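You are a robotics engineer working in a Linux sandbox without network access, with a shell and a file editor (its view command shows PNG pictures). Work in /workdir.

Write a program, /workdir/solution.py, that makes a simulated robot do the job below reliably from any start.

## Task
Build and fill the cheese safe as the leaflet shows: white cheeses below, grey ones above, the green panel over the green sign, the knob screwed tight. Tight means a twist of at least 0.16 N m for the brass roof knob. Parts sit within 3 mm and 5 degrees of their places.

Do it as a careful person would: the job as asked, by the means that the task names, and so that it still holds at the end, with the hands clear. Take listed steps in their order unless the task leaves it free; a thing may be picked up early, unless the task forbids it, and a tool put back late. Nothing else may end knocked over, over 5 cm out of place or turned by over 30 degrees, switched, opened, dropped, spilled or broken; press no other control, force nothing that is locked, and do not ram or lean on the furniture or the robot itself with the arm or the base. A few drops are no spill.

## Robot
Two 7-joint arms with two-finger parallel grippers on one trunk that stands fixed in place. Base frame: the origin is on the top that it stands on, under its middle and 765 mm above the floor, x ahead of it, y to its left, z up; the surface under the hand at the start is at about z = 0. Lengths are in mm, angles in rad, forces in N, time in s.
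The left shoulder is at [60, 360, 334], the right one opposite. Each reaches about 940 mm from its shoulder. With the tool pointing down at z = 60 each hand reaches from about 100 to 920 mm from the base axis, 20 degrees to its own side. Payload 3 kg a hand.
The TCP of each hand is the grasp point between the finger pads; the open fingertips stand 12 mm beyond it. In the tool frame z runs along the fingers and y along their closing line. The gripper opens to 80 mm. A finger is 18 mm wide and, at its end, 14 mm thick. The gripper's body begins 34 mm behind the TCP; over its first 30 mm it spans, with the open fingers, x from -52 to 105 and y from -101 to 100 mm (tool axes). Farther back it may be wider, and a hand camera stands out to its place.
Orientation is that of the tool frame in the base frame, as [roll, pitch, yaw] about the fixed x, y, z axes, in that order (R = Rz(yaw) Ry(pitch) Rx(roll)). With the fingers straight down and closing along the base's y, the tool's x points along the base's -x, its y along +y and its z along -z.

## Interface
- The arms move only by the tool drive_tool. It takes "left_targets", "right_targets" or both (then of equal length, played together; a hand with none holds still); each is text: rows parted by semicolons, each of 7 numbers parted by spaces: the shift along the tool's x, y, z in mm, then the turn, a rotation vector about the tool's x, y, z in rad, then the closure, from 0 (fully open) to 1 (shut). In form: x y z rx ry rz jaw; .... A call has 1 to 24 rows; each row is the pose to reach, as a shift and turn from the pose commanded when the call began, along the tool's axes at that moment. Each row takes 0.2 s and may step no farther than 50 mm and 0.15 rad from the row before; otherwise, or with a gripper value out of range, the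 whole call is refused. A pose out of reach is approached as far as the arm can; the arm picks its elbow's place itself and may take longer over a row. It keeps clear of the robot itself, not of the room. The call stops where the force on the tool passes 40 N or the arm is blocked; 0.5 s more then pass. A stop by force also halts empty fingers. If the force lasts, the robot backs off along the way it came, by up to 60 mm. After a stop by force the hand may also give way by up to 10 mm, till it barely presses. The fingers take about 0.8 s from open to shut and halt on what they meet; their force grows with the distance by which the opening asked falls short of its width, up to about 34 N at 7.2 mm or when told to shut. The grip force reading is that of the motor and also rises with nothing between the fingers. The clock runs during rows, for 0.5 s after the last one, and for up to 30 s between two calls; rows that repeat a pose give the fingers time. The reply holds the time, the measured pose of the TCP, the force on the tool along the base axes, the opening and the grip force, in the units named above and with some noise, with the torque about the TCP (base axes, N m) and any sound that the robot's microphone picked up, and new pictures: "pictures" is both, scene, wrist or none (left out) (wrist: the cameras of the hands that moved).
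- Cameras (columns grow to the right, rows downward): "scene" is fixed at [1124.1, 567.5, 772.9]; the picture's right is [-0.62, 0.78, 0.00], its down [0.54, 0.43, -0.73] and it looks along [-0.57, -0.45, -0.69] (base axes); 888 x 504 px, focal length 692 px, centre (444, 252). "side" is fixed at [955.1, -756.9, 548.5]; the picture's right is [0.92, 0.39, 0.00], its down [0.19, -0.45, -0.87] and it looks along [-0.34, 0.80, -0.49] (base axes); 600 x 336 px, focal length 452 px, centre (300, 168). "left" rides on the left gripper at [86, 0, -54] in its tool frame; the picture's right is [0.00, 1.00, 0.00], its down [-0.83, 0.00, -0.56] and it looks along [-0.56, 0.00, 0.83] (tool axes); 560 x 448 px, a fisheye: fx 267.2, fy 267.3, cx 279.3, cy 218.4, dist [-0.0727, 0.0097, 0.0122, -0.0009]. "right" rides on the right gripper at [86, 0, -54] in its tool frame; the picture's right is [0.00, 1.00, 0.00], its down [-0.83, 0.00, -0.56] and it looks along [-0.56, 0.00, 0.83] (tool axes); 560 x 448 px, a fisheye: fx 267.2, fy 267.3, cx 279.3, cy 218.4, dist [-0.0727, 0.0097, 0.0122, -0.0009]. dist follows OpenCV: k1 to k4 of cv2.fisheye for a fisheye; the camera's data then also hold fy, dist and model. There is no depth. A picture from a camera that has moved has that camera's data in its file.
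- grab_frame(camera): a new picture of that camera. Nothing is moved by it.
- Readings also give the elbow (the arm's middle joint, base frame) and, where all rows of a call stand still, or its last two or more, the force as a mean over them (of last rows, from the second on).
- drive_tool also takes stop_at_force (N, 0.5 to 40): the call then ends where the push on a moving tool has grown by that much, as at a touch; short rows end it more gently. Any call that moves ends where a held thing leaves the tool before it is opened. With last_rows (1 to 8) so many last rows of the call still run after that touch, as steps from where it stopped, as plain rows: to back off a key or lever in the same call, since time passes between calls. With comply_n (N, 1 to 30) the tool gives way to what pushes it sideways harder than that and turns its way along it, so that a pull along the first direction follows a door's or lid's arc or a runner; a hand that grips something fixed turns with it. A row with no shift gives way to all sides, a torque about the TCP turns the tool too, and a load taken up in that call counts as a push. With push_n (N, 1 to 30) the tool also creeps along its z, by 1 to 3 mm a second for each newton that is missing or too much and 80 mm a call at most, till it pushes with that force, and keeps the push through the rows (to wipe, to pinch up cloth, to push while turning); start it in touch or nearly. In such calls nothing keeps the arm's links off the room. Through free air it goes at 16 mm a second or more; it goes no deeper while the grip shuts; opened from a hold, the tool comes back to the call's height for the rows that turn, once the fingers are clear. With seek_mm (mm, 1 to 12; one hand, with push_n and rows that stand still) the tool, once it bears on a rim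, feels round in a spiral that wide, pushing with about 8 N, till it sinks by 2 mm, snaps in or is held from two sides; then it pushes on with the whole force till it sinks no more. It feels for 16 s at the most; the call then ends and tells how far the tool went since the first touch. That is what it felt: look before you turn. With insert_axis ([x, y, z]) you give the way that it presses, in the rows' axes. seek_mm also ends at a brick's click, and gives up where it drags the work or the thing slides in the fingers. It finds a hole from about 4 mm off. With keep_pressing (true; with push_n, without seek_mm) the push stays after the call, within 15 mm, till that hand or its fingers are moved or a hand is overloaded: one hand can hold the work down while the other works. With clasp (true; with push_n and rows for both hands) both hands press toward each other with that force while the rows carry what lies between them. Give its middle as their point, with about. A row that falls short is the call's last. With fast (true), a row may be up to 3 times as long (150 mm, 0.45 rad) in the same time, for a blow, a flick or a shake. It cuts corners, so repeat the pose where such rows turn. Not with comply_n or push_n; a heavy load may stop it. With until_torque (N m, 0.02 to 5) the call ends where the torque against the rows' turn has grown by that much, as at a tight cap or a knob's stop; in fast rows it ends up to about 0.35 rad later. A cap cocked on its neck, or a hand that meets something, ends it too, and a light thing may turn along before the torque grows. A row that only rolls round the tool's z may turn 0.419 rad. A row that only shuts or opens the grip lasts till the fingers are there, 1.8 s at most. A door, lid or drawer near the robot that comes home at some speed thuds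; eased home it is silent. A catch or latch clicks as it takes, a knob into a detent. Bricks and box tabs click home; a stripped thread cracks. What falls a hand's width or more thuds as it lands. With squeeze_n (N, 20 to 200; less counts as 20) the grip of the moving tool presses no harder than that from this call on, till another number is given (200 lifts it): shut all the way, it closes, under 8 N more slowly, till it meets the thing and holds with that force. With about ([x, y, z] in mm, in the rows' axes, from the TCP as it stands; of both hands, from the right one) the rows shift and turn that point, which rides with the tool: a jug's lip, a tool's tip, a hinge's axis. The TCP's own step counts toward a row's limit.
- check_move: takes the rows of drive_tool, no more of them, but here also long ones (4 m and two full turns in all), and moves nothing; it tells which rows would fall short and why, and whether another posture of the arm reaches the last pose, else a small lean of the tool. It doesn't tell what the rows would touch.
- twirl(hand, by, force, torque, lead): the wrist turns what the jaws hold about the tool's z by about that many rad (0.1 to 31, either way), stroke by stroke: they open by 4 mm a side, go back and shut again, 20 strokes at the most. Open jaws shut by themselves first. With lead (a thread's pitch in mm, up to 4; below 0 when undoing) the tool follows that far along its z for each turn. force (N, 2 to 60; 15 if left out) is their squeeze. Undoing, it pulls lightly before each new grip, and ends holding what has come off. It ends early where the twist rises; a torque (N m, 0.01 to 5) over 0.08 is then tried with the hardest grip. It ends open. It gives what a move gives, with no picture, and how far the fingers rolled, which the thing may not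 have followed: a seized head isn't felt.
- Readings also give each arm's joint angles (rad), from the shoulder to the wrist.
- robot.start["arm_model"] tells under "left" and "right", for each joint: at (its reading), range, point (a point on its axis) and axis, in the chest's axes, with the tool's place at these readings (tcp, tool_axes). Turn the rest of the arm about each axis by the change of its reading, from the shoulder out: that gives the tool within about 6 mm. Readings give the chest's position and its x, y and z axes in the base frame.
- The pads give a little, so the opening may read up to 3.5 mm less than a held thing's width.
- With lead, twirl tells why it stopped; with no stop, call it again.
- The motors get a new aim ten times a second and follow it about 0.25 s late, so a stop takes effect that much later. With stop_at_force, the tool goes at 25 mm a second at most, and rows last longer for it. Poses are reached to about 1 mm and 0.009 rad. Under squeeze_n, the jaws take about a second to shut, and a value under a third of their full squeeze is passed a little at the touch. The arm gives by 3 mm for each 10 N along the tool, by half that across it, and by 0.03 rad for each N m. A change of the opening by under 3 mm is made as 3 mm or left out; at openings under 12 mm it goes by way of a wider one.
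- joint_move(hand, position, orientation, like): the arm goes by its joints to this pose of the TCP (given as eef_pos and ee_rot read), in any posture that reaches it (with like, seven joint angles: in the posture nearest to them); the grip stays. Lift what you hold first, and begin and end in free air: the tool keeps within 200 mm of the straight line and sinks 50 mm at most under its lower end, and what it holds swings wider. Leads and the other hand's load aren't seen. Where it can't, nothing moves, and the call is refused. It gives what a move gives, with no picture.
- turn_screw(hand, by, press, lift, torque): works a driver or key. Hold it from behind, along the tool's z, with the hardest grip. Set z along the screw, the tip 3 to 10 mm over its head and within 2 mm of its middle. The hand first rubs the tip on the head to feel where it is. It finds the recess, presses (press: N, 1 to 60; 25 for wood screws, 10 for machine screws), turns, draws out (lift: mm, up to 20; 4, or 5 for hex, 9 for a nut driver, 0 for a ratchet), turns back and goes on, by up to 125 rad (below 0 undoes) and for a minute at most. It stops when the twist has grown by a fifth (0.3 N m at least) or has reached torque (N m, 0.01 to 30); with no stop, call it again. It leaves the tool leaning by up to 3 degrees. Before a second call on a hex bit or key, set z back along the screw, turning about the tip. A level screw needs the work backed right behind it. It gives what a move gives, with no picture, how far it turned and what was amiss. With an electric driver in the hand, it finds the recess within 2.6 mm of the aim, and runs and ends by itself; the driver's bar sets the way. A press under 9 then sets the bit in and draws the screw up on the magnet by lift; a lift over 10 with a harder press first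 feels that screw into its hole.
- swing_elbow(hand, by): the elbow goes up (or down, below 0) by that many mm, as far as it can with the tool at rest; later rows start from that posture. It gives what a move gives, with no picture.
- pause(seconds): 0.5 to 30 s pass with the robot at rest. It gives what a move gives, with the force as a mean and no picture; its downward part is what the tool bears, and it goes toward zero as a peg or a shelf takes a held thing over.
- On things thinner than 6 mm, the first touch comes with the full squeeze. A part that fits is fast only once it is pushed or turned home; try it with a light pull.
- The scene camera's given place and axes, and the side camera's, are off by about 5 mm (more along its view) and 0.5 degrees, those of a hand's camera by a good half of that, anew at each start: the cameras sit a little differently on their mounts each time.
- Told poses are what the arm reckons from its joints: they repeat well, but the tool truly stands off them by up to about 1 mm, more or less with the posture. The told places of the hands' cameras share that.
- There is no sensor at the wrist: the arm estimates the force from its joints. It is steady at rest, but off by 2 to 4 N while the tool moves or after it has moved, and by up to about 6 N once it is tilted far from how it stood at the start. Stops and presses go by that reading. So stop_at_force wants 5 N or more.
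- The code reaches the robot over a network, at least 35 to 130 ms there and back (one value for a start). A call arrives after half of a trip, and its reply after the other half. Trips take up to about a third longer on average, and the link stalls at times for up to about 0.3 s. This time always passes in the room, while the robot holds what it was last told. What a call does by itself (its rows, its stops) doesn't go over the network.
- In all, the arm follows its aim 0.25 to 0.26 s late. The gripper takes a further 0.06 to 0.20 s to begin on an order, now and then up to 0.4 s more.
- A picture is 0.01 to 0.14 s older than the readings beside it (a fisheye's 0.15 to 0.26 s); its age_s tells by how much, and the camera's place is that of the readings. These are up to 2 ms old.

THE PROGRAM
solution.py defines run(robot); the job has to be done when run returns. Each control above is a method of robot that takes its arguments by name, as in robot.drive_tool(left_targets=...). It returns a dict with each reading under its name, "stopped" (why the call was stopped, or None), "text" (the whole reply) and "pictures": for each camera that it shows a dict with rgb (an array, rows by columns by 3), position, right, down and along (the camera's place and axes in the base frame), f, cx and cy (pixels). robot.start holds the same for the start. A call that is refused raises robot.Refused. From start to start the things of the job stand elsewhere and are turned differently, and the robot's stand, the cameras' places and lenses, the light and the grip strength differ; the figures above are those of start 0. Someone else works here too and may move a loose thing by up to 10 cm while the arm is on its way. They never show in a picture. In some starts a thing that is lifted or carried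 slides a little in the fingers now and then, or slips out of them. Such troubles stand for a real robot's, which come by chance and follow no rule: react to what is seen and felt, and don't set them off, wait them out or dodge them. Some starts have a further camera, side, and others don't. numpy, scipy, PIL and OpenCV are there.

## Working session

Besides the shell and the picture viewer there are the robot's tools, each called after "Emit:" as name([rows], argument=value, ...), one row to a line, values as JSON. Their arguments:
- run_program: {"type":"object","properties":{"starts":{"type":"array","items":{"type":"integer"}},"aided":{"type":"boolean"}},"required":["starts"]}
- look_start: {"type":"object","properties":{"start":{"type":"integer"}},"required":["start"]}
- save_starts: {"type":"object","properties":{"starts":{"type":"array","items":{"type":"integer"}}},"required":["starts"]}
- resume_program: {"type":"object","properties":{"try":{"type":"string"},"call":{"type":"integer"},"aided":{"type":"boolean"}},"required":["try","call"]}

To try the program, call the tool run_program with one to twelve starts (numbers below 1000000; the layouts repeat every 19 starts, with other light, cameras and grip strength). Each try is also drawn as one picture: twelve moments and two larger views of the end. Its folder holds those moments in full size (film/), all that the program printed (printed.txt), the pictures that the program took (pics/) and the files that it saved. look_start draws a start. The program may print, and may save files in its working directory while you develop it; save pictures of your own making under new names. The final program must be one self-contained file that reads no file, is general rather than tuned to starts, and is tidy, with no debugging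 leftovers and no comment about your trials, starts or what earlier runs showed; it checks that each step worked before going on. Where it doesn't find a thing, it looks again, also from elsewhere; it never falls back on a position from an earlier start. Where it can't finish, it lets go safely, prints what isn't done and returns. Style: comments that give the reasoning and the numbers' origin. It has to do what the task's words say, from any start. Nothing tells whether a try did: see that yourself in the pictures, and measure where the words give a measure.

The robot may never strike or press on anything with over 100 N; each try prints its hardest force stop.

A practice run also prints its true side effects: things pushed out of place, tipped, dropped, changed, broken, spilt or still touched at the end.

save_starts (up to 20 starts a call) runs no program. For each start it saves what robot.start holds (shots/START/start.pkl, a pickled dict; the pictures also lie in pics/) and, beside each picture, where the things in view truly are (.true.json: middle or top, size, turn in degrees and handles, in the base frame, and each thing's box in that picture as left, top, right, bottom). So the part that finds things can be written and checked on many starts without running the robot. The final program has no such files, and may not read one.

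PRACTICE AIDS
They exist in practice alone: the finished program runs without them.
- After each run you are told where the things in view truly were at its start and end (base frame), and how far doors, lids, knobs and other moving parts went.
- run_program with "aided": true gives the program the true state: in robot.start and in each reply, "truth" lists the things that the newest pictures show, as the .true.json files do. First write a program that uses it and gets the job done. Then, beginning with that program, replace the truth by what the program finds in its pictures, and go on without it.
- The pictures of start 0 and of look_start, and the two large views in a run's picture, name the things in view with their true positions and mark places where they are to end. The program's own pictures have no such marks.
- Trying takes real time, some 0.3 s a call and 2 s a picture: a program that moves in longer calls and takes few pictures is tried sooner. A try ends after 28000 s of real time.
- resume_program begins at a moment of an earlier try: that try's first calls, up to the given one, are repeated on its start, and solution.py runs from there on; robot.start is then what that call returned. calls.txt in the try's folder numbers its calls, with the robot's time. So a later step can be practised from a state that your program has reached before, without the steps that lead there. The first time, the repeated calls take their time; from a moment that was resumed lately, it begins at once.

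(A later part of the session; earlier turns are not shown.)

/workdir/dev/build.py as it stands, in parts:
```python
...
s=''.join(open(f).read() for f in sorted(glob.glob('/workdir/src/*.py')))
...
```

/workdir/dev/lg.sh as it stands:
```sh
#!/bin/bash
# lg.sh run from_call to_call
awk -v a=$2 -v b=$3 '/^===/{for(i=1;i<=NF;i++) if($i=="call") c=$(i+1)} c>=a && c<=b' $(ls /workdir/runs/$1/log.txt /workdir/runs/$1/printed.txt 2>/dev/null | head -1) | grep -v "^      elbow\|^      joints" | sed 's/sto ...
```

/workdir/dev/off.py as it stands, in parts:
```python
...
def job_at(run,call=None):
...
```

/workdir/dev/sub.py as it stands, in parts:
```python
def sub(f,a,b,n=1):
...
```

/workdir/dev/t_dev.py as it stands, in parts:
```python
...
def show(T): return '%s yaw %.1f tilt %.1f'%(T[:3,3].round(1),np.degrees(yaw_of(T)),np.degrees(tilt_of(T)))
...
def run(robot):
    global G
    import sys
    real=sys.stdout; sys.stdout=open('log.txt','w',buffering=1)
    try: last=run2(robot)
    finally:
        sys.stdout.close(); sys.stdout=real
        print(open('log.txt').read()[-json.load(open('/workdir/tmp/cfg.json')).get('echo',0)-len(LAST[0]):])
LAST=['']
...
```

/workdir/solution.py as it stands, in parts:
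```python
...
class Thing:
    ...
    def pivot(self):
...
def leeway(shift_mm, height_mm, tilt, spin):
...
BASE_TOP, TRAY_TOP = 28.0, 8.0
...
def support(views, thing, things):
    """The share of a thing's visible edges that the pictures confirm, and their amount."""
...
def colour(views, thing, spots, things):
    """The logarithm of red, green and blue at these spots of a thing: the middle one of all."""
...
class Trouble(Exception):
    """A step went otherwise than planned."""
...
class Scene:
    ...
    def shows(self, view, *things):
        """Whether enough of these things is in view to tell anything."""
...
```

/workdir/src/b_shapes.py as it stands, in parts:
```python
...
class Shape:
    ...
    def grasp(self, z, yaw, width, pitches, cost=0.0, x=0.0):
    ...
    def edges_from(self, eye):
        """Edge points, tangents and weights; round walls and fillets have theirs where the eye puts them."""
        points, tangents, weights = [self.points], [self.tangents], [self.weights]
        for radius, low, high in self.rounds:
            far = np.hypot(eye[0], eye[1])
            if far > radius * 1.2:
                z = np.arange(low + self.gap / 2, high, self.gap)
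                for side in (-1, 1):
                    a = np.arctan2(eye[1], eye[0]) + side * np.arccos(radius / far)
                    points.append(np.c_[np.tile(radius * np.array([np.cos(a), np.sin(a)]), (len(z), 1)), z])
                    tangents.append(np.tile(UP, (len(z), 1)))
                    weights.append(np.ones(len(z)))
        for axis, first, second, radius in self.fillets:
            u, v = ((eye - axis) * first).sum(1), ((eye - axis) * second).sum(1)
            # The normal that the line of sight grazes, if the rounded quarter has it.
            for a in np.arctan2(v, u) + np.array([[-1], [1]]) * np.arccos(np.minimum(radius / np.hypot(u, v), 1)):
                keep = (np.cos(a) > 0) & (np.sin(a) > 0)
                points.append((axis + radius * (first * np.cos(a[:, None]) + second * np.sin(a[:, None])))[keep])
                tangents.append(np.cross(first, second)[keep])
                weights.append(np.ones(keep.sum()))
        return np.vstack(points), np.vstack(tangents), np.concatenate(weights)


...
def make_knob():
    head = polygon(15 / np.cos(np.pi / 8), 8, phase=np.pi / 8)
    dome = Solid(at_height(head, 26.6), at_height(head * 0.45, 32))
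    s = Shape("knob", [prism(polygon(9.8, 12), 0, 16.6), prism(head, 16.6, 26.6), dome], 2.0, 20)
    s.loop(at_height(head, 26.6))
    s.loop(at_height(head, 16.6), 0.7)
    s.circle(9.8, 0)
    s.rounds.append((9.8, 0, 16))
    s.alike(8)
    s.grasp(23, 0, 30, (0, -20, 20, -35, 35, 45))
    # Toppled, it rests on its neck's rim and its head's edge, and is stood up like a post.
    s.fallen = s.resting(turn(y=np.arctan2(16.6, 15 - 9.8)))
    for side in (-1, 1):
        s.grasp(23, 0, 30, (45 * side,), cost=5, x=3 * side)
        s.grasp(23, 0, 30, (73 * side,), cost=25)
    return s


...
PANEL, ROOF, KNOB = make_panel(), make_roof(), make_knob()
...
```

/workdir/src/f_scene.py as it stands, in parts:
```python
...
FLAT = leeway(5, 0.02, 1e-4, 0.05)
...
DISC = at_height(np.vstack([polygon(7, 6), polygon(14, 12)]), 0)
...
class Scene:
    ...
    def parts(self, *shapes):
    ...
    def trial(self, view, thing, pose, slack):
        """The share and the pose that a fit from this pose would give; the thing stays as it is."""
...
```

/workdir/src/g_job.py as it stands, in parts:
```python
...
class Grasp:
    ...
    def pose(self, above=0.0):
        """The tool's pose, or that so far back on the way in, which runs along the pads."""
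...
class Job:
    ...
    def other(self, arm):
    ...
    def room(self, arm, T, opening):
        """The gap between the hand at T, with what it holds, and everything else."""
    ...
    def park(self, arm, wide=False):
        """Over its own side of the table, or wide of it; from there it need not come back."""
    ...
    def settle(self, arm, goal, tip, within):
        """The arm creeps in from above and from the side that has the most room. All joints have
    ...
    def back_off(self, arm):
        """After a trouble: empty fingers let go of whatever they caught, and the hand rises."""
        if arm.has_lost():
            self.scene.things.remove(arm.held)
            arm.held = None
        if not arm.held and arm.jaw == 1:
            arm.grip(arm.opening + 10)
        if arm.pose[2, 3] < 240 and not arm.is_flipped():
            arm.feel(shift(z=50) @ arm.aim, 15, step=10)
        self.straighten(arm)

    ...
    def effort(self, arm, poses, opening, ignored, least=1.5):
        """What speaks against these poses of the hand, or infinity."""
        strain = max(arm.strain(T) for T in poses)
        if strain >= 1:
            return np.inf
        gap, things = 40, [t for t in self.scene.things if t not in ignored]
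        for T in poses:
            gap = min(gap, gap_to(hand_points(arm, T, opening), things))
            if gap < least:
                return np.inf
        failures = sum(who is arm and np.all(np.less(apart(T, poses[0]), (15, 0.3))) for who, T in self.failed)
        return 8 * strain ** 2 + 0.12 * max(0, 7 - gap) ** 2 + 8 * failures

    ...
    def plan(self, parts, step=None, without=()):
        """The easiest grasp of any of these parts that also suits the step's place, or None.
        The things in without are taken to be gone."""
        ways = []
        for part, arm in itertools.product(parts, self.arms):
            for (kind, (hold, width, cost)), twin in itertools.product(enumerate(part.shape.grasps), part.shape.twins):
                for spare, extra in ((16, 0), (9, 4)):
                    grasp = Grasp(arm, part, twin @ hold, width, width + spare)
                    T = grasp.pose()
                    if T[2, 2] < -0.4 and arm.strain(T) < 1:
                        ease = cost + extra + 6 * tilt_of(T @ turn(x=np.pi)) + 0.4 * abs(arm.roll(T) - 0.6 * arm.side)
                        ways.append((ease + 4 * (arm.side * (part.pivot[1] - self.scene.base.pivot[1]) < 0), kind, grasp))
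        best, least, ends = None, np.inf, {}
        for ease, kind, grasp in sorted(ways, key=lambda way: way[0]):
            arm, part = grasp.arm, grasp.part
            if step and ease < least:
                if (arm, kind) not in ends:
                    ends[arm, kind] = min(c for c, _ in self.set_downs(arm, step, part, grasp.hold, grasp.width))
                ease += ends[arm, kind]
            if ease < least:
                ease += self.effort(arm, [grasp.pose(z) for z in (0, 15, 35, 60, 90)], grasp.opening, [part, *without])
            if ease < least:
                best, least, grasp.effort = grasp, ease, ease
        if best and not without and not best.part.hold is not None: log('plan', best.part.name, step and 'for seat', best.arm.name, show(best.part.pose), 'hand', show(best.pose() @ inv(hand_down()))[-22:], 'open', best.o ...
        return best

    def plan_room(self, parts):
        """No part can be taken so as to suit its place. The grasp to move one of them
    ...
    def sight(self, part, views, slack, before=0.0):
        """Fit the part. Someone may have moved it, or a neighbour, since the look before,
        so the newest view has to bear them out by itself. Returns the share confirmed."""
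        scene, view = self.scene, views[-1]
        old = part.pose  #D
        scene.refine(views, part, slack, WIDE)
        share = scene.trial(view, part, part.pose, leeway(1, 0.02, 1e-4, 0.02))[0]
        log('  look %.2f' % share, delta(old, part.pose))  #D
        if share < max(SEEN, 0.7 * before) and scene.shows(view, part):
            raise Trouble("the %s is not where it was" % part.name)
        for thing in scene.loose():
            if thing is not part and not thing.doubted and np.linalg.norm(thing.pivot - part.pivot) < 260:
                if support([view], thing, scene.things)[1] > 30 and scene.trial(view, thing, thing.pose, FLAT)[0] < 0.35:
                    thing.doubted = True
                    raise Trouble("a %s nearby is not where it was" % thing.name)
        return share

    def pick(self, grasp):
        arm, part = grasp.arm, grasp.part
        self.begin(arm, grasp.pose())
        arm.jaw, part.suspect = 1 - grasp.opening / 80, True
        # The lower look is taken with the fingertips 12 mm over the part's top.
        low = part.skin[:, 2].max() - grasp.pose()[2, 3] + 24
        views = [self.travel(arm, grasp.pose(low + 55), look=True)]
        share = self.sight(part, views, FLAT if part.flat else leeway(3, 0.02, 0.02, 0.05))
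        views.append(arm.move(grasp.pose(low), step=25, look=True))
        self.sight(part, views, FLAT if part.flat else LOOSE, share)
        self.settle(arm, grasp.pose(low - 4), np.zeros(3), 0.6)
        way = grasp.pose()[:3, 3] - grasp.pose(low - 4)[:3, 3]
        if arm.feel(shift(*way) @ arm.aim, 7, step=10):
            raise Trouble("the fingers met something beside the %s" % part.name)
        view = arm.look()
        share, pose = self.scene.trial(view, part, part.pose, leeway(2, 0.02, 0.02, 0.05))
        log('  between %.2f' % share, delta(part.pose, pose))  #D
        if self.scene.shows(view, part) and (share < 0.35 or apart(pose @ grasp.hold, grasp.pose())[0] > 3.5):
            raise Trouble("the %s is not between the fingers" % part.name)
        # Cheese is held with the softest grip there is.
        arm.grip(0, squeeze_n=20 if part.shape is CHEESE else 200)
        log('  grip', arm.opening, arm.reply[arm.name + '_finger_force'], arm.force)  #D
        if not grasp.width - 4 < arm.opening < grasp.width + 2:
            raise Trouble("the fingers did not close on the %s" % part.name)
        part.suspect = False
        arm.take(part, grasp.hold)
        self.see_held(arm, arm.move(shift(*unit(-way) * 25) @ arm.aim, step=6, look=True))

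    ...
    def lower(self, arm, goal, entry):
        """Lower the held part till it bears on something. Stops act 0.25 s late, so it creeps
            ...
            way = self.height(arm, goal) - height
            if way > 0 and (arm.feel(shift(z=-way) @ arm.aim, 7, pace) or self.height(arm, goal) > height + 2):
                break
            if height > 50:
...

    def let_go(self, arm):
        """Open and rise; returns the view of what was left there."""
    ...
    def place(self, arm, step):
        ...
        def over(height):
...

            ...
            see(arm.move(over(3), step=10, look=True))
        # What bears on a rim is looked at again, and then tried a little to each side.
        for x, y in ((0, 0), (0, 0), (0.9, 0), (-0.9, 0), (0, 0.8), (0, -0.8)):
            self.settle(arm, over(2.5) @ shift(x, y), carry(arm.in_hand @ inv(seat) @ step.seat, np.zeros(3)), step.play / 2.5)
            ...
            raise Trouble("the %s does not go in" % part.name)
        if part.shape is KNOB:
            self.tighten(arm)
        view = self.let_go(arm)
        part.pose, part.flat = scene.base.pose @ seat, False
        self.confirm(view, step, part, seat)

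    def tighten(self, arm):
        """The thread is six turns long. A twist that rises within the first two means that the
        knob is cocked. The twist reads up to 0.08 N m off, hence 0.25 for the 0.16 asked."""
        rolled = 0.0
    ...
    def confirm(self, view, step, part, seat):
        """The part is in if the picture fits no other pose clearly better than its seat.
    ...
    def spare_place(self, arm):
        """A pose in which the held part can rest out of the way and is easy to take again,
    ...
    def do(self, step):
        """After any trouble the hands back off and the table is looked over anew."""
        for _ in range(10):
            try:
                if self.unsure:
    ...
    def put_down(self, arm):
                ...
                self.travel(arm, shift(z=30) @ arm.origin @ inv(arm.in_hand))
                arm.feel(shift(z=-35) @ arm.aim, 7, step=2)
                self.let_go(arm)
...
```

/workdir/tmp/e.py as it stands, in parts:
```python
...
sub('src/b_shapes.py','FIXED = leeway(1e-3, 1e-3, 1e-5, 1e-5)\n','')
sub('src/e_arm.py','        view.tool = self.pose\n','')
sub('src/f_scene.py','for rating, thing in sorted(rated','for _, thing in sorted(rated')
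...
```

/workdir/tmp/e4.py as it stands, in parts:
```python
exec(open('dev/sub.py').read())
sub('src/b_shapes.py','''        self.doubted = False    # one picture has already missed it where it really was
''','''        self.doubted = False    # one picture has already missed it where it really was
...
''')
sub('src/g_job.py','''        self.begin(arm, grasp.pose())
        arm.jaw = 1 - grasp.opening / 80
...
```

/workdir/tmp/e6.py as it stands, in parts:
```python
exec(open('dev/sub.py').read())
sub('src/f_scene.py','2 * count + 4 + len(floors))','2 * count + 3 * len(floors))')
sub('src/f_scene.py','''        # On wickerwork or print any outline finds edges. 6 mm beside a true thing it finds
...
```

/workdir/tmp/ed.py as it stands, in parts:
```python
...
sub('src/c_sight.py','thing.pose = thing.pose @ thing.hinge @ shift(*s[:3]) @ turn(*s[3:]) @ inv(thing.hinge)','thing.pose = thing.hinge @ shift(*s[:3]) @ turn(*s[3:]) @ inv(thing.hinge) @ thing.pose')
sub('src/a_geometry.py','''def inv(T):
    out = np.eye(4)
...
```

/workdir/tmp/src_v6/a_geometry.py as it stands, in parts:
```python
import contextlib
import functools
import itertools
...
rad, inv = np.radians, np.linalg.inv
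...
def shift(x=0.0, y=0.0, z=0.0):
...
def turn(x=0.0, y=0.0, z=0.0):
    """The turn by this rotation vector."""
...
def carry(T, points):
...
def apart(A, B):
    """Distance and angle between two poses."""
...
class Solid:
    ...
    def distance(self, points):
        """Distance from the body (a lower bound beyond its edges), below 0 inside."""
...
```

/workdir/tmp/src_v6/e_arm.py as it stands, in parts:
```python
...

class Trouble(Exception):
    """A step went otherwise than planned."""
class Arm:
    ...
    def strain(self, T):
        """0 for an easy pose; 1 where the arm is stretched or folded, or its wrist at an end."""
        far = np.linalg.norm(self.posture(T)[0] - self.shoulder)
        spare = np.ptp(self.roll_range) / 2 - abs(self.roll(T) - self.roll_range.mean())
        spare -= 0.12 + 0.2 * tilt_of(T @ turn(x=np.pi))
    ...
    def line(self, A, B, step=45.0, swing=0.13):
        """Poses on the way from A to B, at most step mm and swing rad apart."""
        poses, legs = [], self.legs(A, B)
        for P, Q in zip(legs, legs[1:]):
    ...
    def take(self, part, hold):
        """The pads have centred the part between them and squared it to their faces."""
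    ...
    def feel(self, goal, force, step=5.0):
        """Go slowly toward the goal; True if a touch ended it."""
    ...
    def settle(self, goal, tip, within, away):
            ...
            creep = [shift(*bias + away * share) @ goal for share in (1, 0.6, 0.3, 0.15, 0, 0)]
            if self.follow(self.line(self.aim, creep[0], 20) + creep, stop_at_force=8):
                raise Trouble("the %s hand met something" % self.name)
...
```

```bash
cd /workdir && bash dev/lg.sh 048_start88 650 800 150 | grep  "aside\|plan\|knob:\|found\|gone" | head -20; python - <<'E'
exec(open('dev/sub.py').read())
sub('src/b_shapes.py','''    s.grasp(23, 0, 30, (0, -20, 20, -35, 35, 45))
    # Toppled, it rests on its neck's rim and its head's edge, and is stood up like a post.
''','''    s.grasp(23, 0, 30, (0, -20, 20, 35, 45))
    # Toppled, it rests on its neck's rim and its head's edge. It is stood up like a post, but
    # so low down only with the camera on the upper side.
''')
sub('src/b_shapes.py','''    for side in (-1, 1):
        s.grasp(23, 0, 30, (45 * side,), cost=5, x=3 * side)
        s.grasp(23, 0, 30, (73 * side,), cost=25)
''','''    s.grasp(23, 0, 30, (50,), cost=5, x=3)
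    s.grasp(23, 0, 30, (-73, 73), cost=25)
''')
import json
json.dump({"steps":16,"resume":["048_start88",514],"budget":700,"echo":0},open('tmp/cfg.json','w'))
E
cat > tmp/t1.py <<'E'
exec(open('/workdir/dev/off.py').read())
job,_=job_at('048_start88',514); sc=job.scene; k=sc.parts(KNOB)
for it in range(4):
    g=job.plan(k,job.steps[15])
    if g: break
    g=job.plan_room(k); a=g.arm; a.pose=a.aim=g.pose(); a.opening=30; a.take(k[0],g.hold)
    goal=job.spare_place(a); print('aside',show(goal)); k[0].pose=goal; a.held.hold=a.held=None
E
python tmp/t1.py | grep -v spot
```

```text
 found knob [423.3 -201.4 16.1] yaw 0.2 tilt 72.4 0.90
plan knob None right [423.3 -201.4 16.1] yaw 0.2 tilt 72.4 hand 5.9] yaw 0.2 tilt 27.4 open 46 cost 10.2
 aside knob [423.2 -201.7 18.7] yaw -0.0 tilt 74.2
 found knob [423.6 -202.2 15.6] yaw 0.7 tilt 72.4 0.86
plan knob None right [423.6 -202.2 15.6] yaw 0.7 tilt 72.4 hand 5.5] yaw 1.1 tilt 27.4 open 46 cost 11.1
 aside knob [423.7 -202.1 18.9] yaw -0.2 tilt 71.9
 found knob [423.7 -202.3 14.9] yaw 0.6 tilt 72.4 0.88
knob: no knob can be reached; looking again.
 gone: knob [424. -202.8 16.8] yaw 1.5 tilt 72.9
 found knob [424. -202.8 16.8] yaw 1.0 tilt 72.7 0.87
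plan knob None right [424. -202.8 16.8] yaw 1.0 tilt 72.7 hand] yaw -178.8 tilt 27.7 open 46 cost 10.5
 aside knob [442. -200. 8.] yaw 90.0 tilt 0.0
plan knob None right [ 423.2 -200.7   16.2] yaw -1.0 tilt 72.5 hand  ] yaw 179.4 tilt 22.5 open 46 cost 10.5
aside [ 442. -200.    8.] yaw 90.0 tilt 0.0
plan knob for seat left [ 442. -200.    8.] yaw 90.0 tilt 0.0 hand 1.] yaw -90.0 tilt 0.0 open 46 cost 4.0
```

```bash
cd /workdir && python dev/build.py guard.py t_dev.py
```

```text
2024 lines
```

Emit:
resume_program(try="048_start88", call=514)

```text
start 88: the program ran to its end; ended at 1473 s after 48 calls; force stops 0; side effects: none; picture: runs/049_start88/film.png
truly, at the start (base frame, mm): cheese safe base middle [506.0, 34.0, 14.0], turned 75.0 degrees; goat cheese dish middle [685.0, -214.0, 26.0], turned 173.0 degrees; cheese safe shelf middle [653.0, -337.0, 48.0], turned 89.0 degrees; white goat cheese middle [684.0, 245.0, 19.0], turned 89.0 degrees; white goat cheese middle [524.0, 248.0, 19.0], turned 89.0 degrees; ash goat cheese middle [604.0, 246.0, 19.0], turned 89.0 degrees; ash goat cheese middle [490.0, 418.0, 19.0], turned 87.0 degrees; grooved corner post middle [685.0, 304.0, 66.0], turned 89.0 degrees; grooved corner post middle [605.0, 306.0, 66.0], turned 89.0 degrees; grooved corner post middle [525.0, 308.0, 66.0], turned 89.0 degrees; grooved corner post middle [445.0, 310.0, 66.0], turned 89.0 degrees; plain gauze panel middle [447.0, 413.0, 55.0], turned 89.0 degrees; plain gauze panel middle [527.0, 412.0, 55.0], turned 89.0 degrees; plain gauze panel middle [687.0, 408.0, 55.0], turned 89.0 degrees; green gauze panel middle [607.0, 410.0, 55.0], turned 89.0 degrees; cheese safe roof middle [411.0, -320.0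, 34.0], turned 143.0 degrees
truly, at the end (base frame, mm): cheese safe base middle [506.0, 34.0, 14.0], turned 75.0 degrees; goat cheese dish middle [505.0, 34.0, 41.0], turned -105.0 degrees; cheese safe shelf middle [505.0, 35.0, 63.0], turned 75.0 degrees; white goat cheese middle [498.0, 5.0, 42.0], turned 44.0 degrees; white goat cheese middle [513.0, 63.0, 42.0], turned -106.0 degrees; ash goat cheese middle [498.0, 6.0, 85.0], turned 74.0 degrees; grooved corner post middle [456.0, 120.0, 66.0], turned 75.0 degrees; grooved corner post middle [556.0, -51.0, 66.0], turned 75.0 degrees; grooved corner post middle [591.0, 84.0, 66.0], turned 75.0 degrees; grooved corner post middle [420.0, -15.0, 66.0], turned 75.0 degrees; plain gauze panel middle [523.0, 103.0, 75.0], turned -15.0 degrees; plain gauze panel middle [487.0, -33.0, 75.0], turned -15.0 degrees; plain gauze panel middle [438.0, 53.0, 75.0], turned 75.0 degrees; green gauze panel middle [573.0, 17.0, 75.0], turned 75.0 degrees; cheese safe roof middle [505.0, 36.0, 144.0], turned 165.0 degrees; brass roof knob middle [505.0, 36.0, 175.0], turned 142.0 degrees
done 16/16 real 384 calls 562 []
```

```bash
cd /workdir && python - <<'E'
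exec(open('dev/sub.py').read())
sub('src/a_geometry.py','''import contextlib
''','''"""Build and fill the cheese safe as its leaflet shows.

The order is the leaflet's: dish, two white cheeses, shelf, two grey cheeses, four posts, four
panels (the green one over the green sign), roof, knob.

Seeing. The fits are as close as 0.3 mm and there is no depth, so every part has an edge model,
which is fitted to the hand cameras' pictures. A survey from above finds the parts, and views of
the base from three sides correct the cameras' mounts. Nothing is known of the layout beforehand.

Moving. A grasp is chosen for the room and reach that the hand has both at the part and at its
seat; what is in the way is first set aside. The part is fitted again before it is taken, in
the hand, over its seat and after it is let go; the height at which it comes to bear tells
whether it went in.

Troubles. Whatever goes otherwise than planned raises Trouble. The hands then back off, the
table is surveyed anew from other places, and the step is tried again.
"""

import contextlib
''')
E
python dev/build.py; awk 'length>120 {print FILENAME": "FNR": "length}' solution.py; awk 'length>120' solution.py
```

```text
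undefined set() | unused set()
longest line 128
1910 lines
solution.py: 1463: 121
solution.py: 1499: 123
solution.py: 1534: 121
solution.py: 1589: 122
solution.py: 1631: 121
solution.py: 1676: 128
solution.py: 1751: 127
solution.py: 1788: 128
solution.py: 1848: 128
solution.py: 1908: 123
        arm.settle(goal, tip, within, max(ways, key=lambda way: min(3, self.room(arm, shift(*way) @ goal, arm.opening))))
        for arm, eyes in ((self.right, ((560, -20, 380, 0), (400, -60, 400, 0), (430, -280, 350, 0), (600, -280, 350, 0))),
            scene.wood = colour(views, scene.base, np.vstack([DISC + [x, 0, BASE_TOP] for x in (-75, 75)]), scene.things)
                        ways.append((ease + 4 * (arm.side * (part.pivot[1] - self.scene.base.pivot[1]) < 0), kind, grasp))
                if support([view], thing, scene.things)[1] > 30 and scene.trial(view, thing, thing.pose, FLAT)[0] < 0.35:
            share, pose = scene.trial(view, part, arm.pose @ turn(y=swing) @ arm.in_hand, np.array([2, 1, 3, 0.01, 0.05, 0.01]))
            self.settle(arm, over(2.5) @ shift(x, y), carry(arm.in_hand @ inv(seat) @ step.seat, np.zeros(3)), step.play / 2.5)
        seated = scene.trial(view, part, scene.base.pose @ seat, leeway(0.6, 0.4, 0.01, 0.2 if part.shape is KNOB else 0.01))[0]
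                if part.shape is not KNOB and part.shape.distance(carry(inv(scene.base.pose @ step.seat), part.skin)).max() < 2:
    print("Not done: %s." % ", ".join(undone) if undone else "The cheese safe is built and filled, and its knob is tight.")
```

```bash
cd /workdir && python - <<'E'
exec(open('dev/sub.py').read())
a,e,f,g='src/a_geometry.py','src/e_arm.py','src/f_scene.py','src/g_job.py'
sub(a,'''Seeing. The fits are as close as 0.3 mm and there is no depth, so every part has an edge model,
which is fitted to the hand cameras' pictures. A survey from above finds the parts, and views of
the base from three sides correct the cameras' mounts. Nothing is known of the layout beforehand.
''','''Seeing. Parts have as little as 0.3 mm of play and the cameras give no depth, so every part has an
edge model, which is fitted to the hand cameras' pictures. A survey from above finds the parts, and
views of the base from three sides correct the cameras' mounts.
''')
sub(g,'''        arm.settle(goal, tip, within, max(ways, key=lambda way: min(3, self.room(arm, shift(*way) @ goal, arm.opening))))
''','''        away = max(ways, key=lambda way: min(3, self.room(arm, shift(*way) @ goal, arm.opening)))
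        arm.settle(goal, tip, within, away)
''')
sub(g,'''        for arm, eyes in ((self.right, ((560, -20, 380, 0), (400, -60, 400, 0), (430, -280, 350, 0), (600, -280, 350, 0))),
                          (self.left, ((600, 340, 370, 0), (380, 380, 380, 0), (500, 170, 370, 1.5)))):
            if not arm.held:
                self.park(self.other(arm))
                arm.jaw = 0.0
                for x, y, z, yaw in eyes:
''','''        # x, y, z and yaw of the camera: every spot of the area is seen from at least two of them.
        eyes = {self.right: ((560, -20, 380, 0), (400, -60, 400, 0), (430, -280, 350, 0), (600, -280, 350, 0)),
                self.left: ((600, 340, 370, 0), (380, 380, 380, 0), (500, 170, 370, 1.5))}
        for arm in eyes:
            if not arm.held:
                self.park(self.other(arm))
                arm.jaw = 0.0
                for x, y, z, yaw in eyes[arm]:
''')
sub(g,'''            scene.wood = colour(views, scene.base, np.vstack([DISC + [x, 0, BASE_TOP] for x in (-75, 75)]), scene.things)
''','''            bare = np.vstack([DISC + [x, 0, BASE_TOP] for x in (-75, 75)])
            scene.wood = colour(views, scene.base, bare, scene.things)
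''')
sub(g,'''                for spare, extra in ((16, 0), (9, 4)):
''','''                # The fingers come 8 mm wide of each side, or 4.5 mm where room is short.
                for spare, extra in ((16, 0), (9, 4)):
''')
sub(g,'''                        ways.append((ease + 4 * (arm.side * (part.pivot[1] - self.scene.base.pivot[1]) < 0), kind, grasp))
''','''                        across = arm.side * (part.pivot[1] - self.scene.base.pivot[1]) < 0
                        ways.append((ease + 4 * across, kind, grasp))
''')
sub(g,'''        """The easiest grasp of any of these parts that also suits the step's place, or None.
        The things in without are taken to be gone."""
''','''        """The easiest grasp of any of these parts that also suits the step's place, or None.
        The things in without are taken to be gone. The costs only rank: an upright hand on its
        own side of the table, with its last joint near the middle of its range, comes first."""
''')
sub(g,'''        """What speaks against these poses of the hand, or infinity."""
''','''        """What speaks against these poses of the hand, or infinity. Pose and fit together are
        good to about 1.5 mm, so a smaller gap is ruled out; one over 7 mm costs nothing."""
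''')
sub(g,'''            if thing is not part and not thing.doubted and np.linalg.norm(thing.pivot - part.pivot) < 260:
                if support([view], thing, scene.things)[1] > 30 and scene.trial(view, thing, thing.pose, FLAT)[0] < 0.35:
                    thing.doubted = True
                    raise Trouble("a %s nearby is not where it was" % thing.name)
''','''            # Within the hand's half width, the largest part's, and the 100 mm that it may have come.
            near = thing is not part and np.linalg.norm(thing.pivot - part.pivot) < 260
            if near and not thing.doubted and support([view], thing, scene.things)[1] > 30:
                if scene.trial(view, thing, thing.pose, FLAT)[0] < 0.35:
                    thing.doubted = True
                    raise Trouble("a %s nearby is not where it was" % thing.name)
''')
sub(g,'''            share, pose = scene.trial(view, part, arm.pose @ turn(y=swing) @ arm.in_hand, np.array([2, 1, 3, 0.01, 0.05, 0.01]))
''','''            swung = arm.pose @ turn(y=swing) @ arm.in_hand
            share, pose = scene.trial(view, part, swung, np.array([2, 1, 3, 0.01, 0.05, 0.01]))
''')
sub(g,'''            self.settle(arm, over(2.5) @ shift(x, y), carry(arm.in_hand @ inv(seat) @ step.seat, np.zeros(3)), step.play / 2.5)
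''','''            foot = (arm.in_hand @ inv(seat) @ step.seat)[:3, 3]
            self.settle(arm, over(2.5) @ shift(x, y), foot, step.play / 2.5)
''')
sub(g,'''        seated = scene.trial(view, part, scene.base.pose @ seat, leeway(0.6, 0.4, 0.01, 0.2 if part.shape is KNOB else 0.01))[0]
''','''        seated = scene.trial(view, part, scene.base.pose @ seat, leeway(0.6, 0.4, 0.01, 0.01))[0]
''')
sub(g,'''                if part.shape is not KNOB and part.shape.distance(carry(inv(scene.base.pose @ step.seat), part.skin)).max() < 2:
''','''                off = part.shape.distance(carry(inv(scene.base.pose @ step.seat), part.skin)).max()
                if off < 2 and part.shape is not KNOB:
''')
sub(g,'''    print("Not done: %s." % ", ".join(undone) if undone else "The cheese safe is built and filled, and its knob is tight.")
''','''    if undone:
        print("Not done: %s." % ", ".join(undone))
    else:
        print("The cheese safe is built and filled, and its knob is tight.")
''')
sub(g,'''        if arm.feel(shift(*way) @ arm.aim, 7, step=10):
''','''        if arm.feel(shift(*way) @ arm.aim, TOUCH, step=10):
''')
sub(g,'''(arm.feel(shift(z=-way) @ arm.aim, 7, pace) or self''','''(arm.feel(shift(z=-way) @ arm.aim, TOUCH, pace) or self''')
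sub(g,'''arm.feel(shift(z=-35) @ arm.aim, 7, step=2)''','''arm.feel(shift(z=-35) @ arm.aim, TOUCH, step=2)''')
sub(g,'''            arm.feel(shift(z=50) @ arm.aim, 15, step=10)''','''            arm.feel(shift(z=50) @ arm.aim, 2 * TOUCH, step=10)''')
sub(e,'''creep, stop_at_force=8):''','''creep, stop_at_force=TOUCH + 1):''')
sub(e,'''class Trouble(Exception):''','''TOUCH = 7       # N: the lightest touch that stands clear of the force reading's 2 to 4 N of error


class Trouble(Exception):''')
sub(e,'''        """Poses on the way from A to B, at most step mm and swing rad apart."""
''','''        """Poses on the way from A to B, at most step mm and swing rad apart (a row takes 50 and 0.15)."""
''')
sub(e,'''        """0 for an easy pose; 1 where the arm is stretched or folded, or its wrist at an end."""
''','''        """0 for an easy pose; 1 where the arm is stretched or folded, or its wrist at an end.
        The elbow's range lets the wrist be 230 to 708 mm from the shoulder."""
''')
sub(g,'''        if not grasp.width - 4 < arm.opening < grasp.width + 2:
''','''        # The pads give, so the opening reads up to 3.5 mm under the width.
        if not grasp.width - 4 < arm.opening < grasp.width + 2:
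''')
sub(g,'''        """After any trouble the hands back off and the table is looked over anew."""
''','''        """After any trouble the hands back off and the table is looked over anew.
        Ten goes leave room to clear three things away and to get over several mishaps."""
''')
sub(g,'''        # What bears on a rim is looked at again, and then tried a little to each side.
''','''        # What bears on a rim is looked at again, and then tried to each side by about a fit's error.
''')
E
grep -n "def confirm" -A13 src/g_job.py; python dev/build.py; awk 'length>120' solution.py
```

```text
460:    def confirm(self, view, step, part, seat):
461-        """The part is in if the picture fits no other pose clearly better than its seat.
462-        The knob has already shown by its twist that it is."""
463-        scene = self.scene
464-        self.see_safe(view)
465-        seated = scene.trial(view, part, scene.base.pose @ seat, leeway(0.6, 0.4, 0.01, 0.01))[0]
466-        free, part.pose = scene.trial(view, part, scene.base.pose @ seat, LOOSE)
467-        log('  check %.2f free %.2f' % (seated, free), delta(scene.base.pose @ seat, part.pose))  #D
468-        if seated < max(SEEN, free - 0.15) and part.shape is not KNOB:
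469-            raise Trouble("the %s does not sit in its place" % part.name)
470-        part.seat, part.pose, step.done = seat, scene.base.pose @ seat, True
471-
472-    def spare_place(self, arm):
473-        """A pose in which the held part can rest out of the way and is easy to take again,
undefined set() | unused set()
longest line 120
1932 lines
```

```bash
cd /workdir && python - <<'E'
exec(open('dev/sub.py').read())
a,e,f,g='src/a_geometry.py','src/e_arm.py','src/f_scene.py','src/g_job.py'
sub(e,'''        The elbow's range lets the wrist be 230 to 708 mm from the shoulder."""''','''        The wrist is kept 230 to 708 mm from the shoulder, a little inside the elbow's range."""''')
sub(g,'''            # Within the hand's half width, the largest part's, and the 100 mm that it may have come.
''','''            # Near: the 100 mm that a thing may be moved, half of the hand's 200, and half of its own 120.
''')
sub(g,'''        if part.shape is KNOB:
            self.tighten(arm)
        view = self.let_go(arm)
        part.pose, part.flat = scene.base.pose @ seat, False
        self.confirm(view, step, part, seat)
''','''        if part.shape is KNOB:
            self.tighten(arm)
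            step.done = True        # its twist has shown it
        view = self.let_go(arm)
        part.pose, part.flat = scene.base.pose @ seat, False
        if not step.done:
            self.confirm(view, part, seat)
        part.seat, part.pose, step.done = seat, scene.base.pose @ seat, True
''')
sub(g,'''    def confirm(self, view, step, part, seat):
        """The part is in if the picture fits no other pose clearly better than its seat.
        The knob has already shown by its twist that it is."""
''','''    def confirm(self, view, part, seat):
        """The part is in if the picture fits no other pose clearly better than its seat."""
''')
sub(g,''' free - 0.15) and part.shape is not KNOB:
            raise Trouble("the %s does not sit in its place" % part.name)
        part.seat, part.pose, step.done = seat, scene.base.pose @ seat, True
''',''' free - 0.15):
            raise Trouble("the %s does not sit in its place" % part.name)
''')
E
echo '{"steps":99}' > tmp/cfg.json; python dev/build.py; cp solution.py tmp/final_v7.py; rm -rf tmp/src_v7; cp -r src tmp/src_v7; (timeout 500 python dev/allplans.py 2 9 12 > tmp/plans_v7.txt 2>&1; tail -5 tmp/plans_v7.txt | cut -c1-200)
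```

```text
undefined set() | unused set()
longest line 120
1933 lines
2 21s ROOM for grey cheese: left post p0 [445. 310.] -> [698. 232.   8.] (3s)
9 15s ROOM for knob: right knob p20 [ 530. -166.] -> [ 538. -264.    8.] (1s)
12 26s ROOM for grey cheese: left plain panel p0 [447. 413.] -> [602. 248.   8.] (8s) | grey ch:l p38 g2.5 s0.9 e2
```

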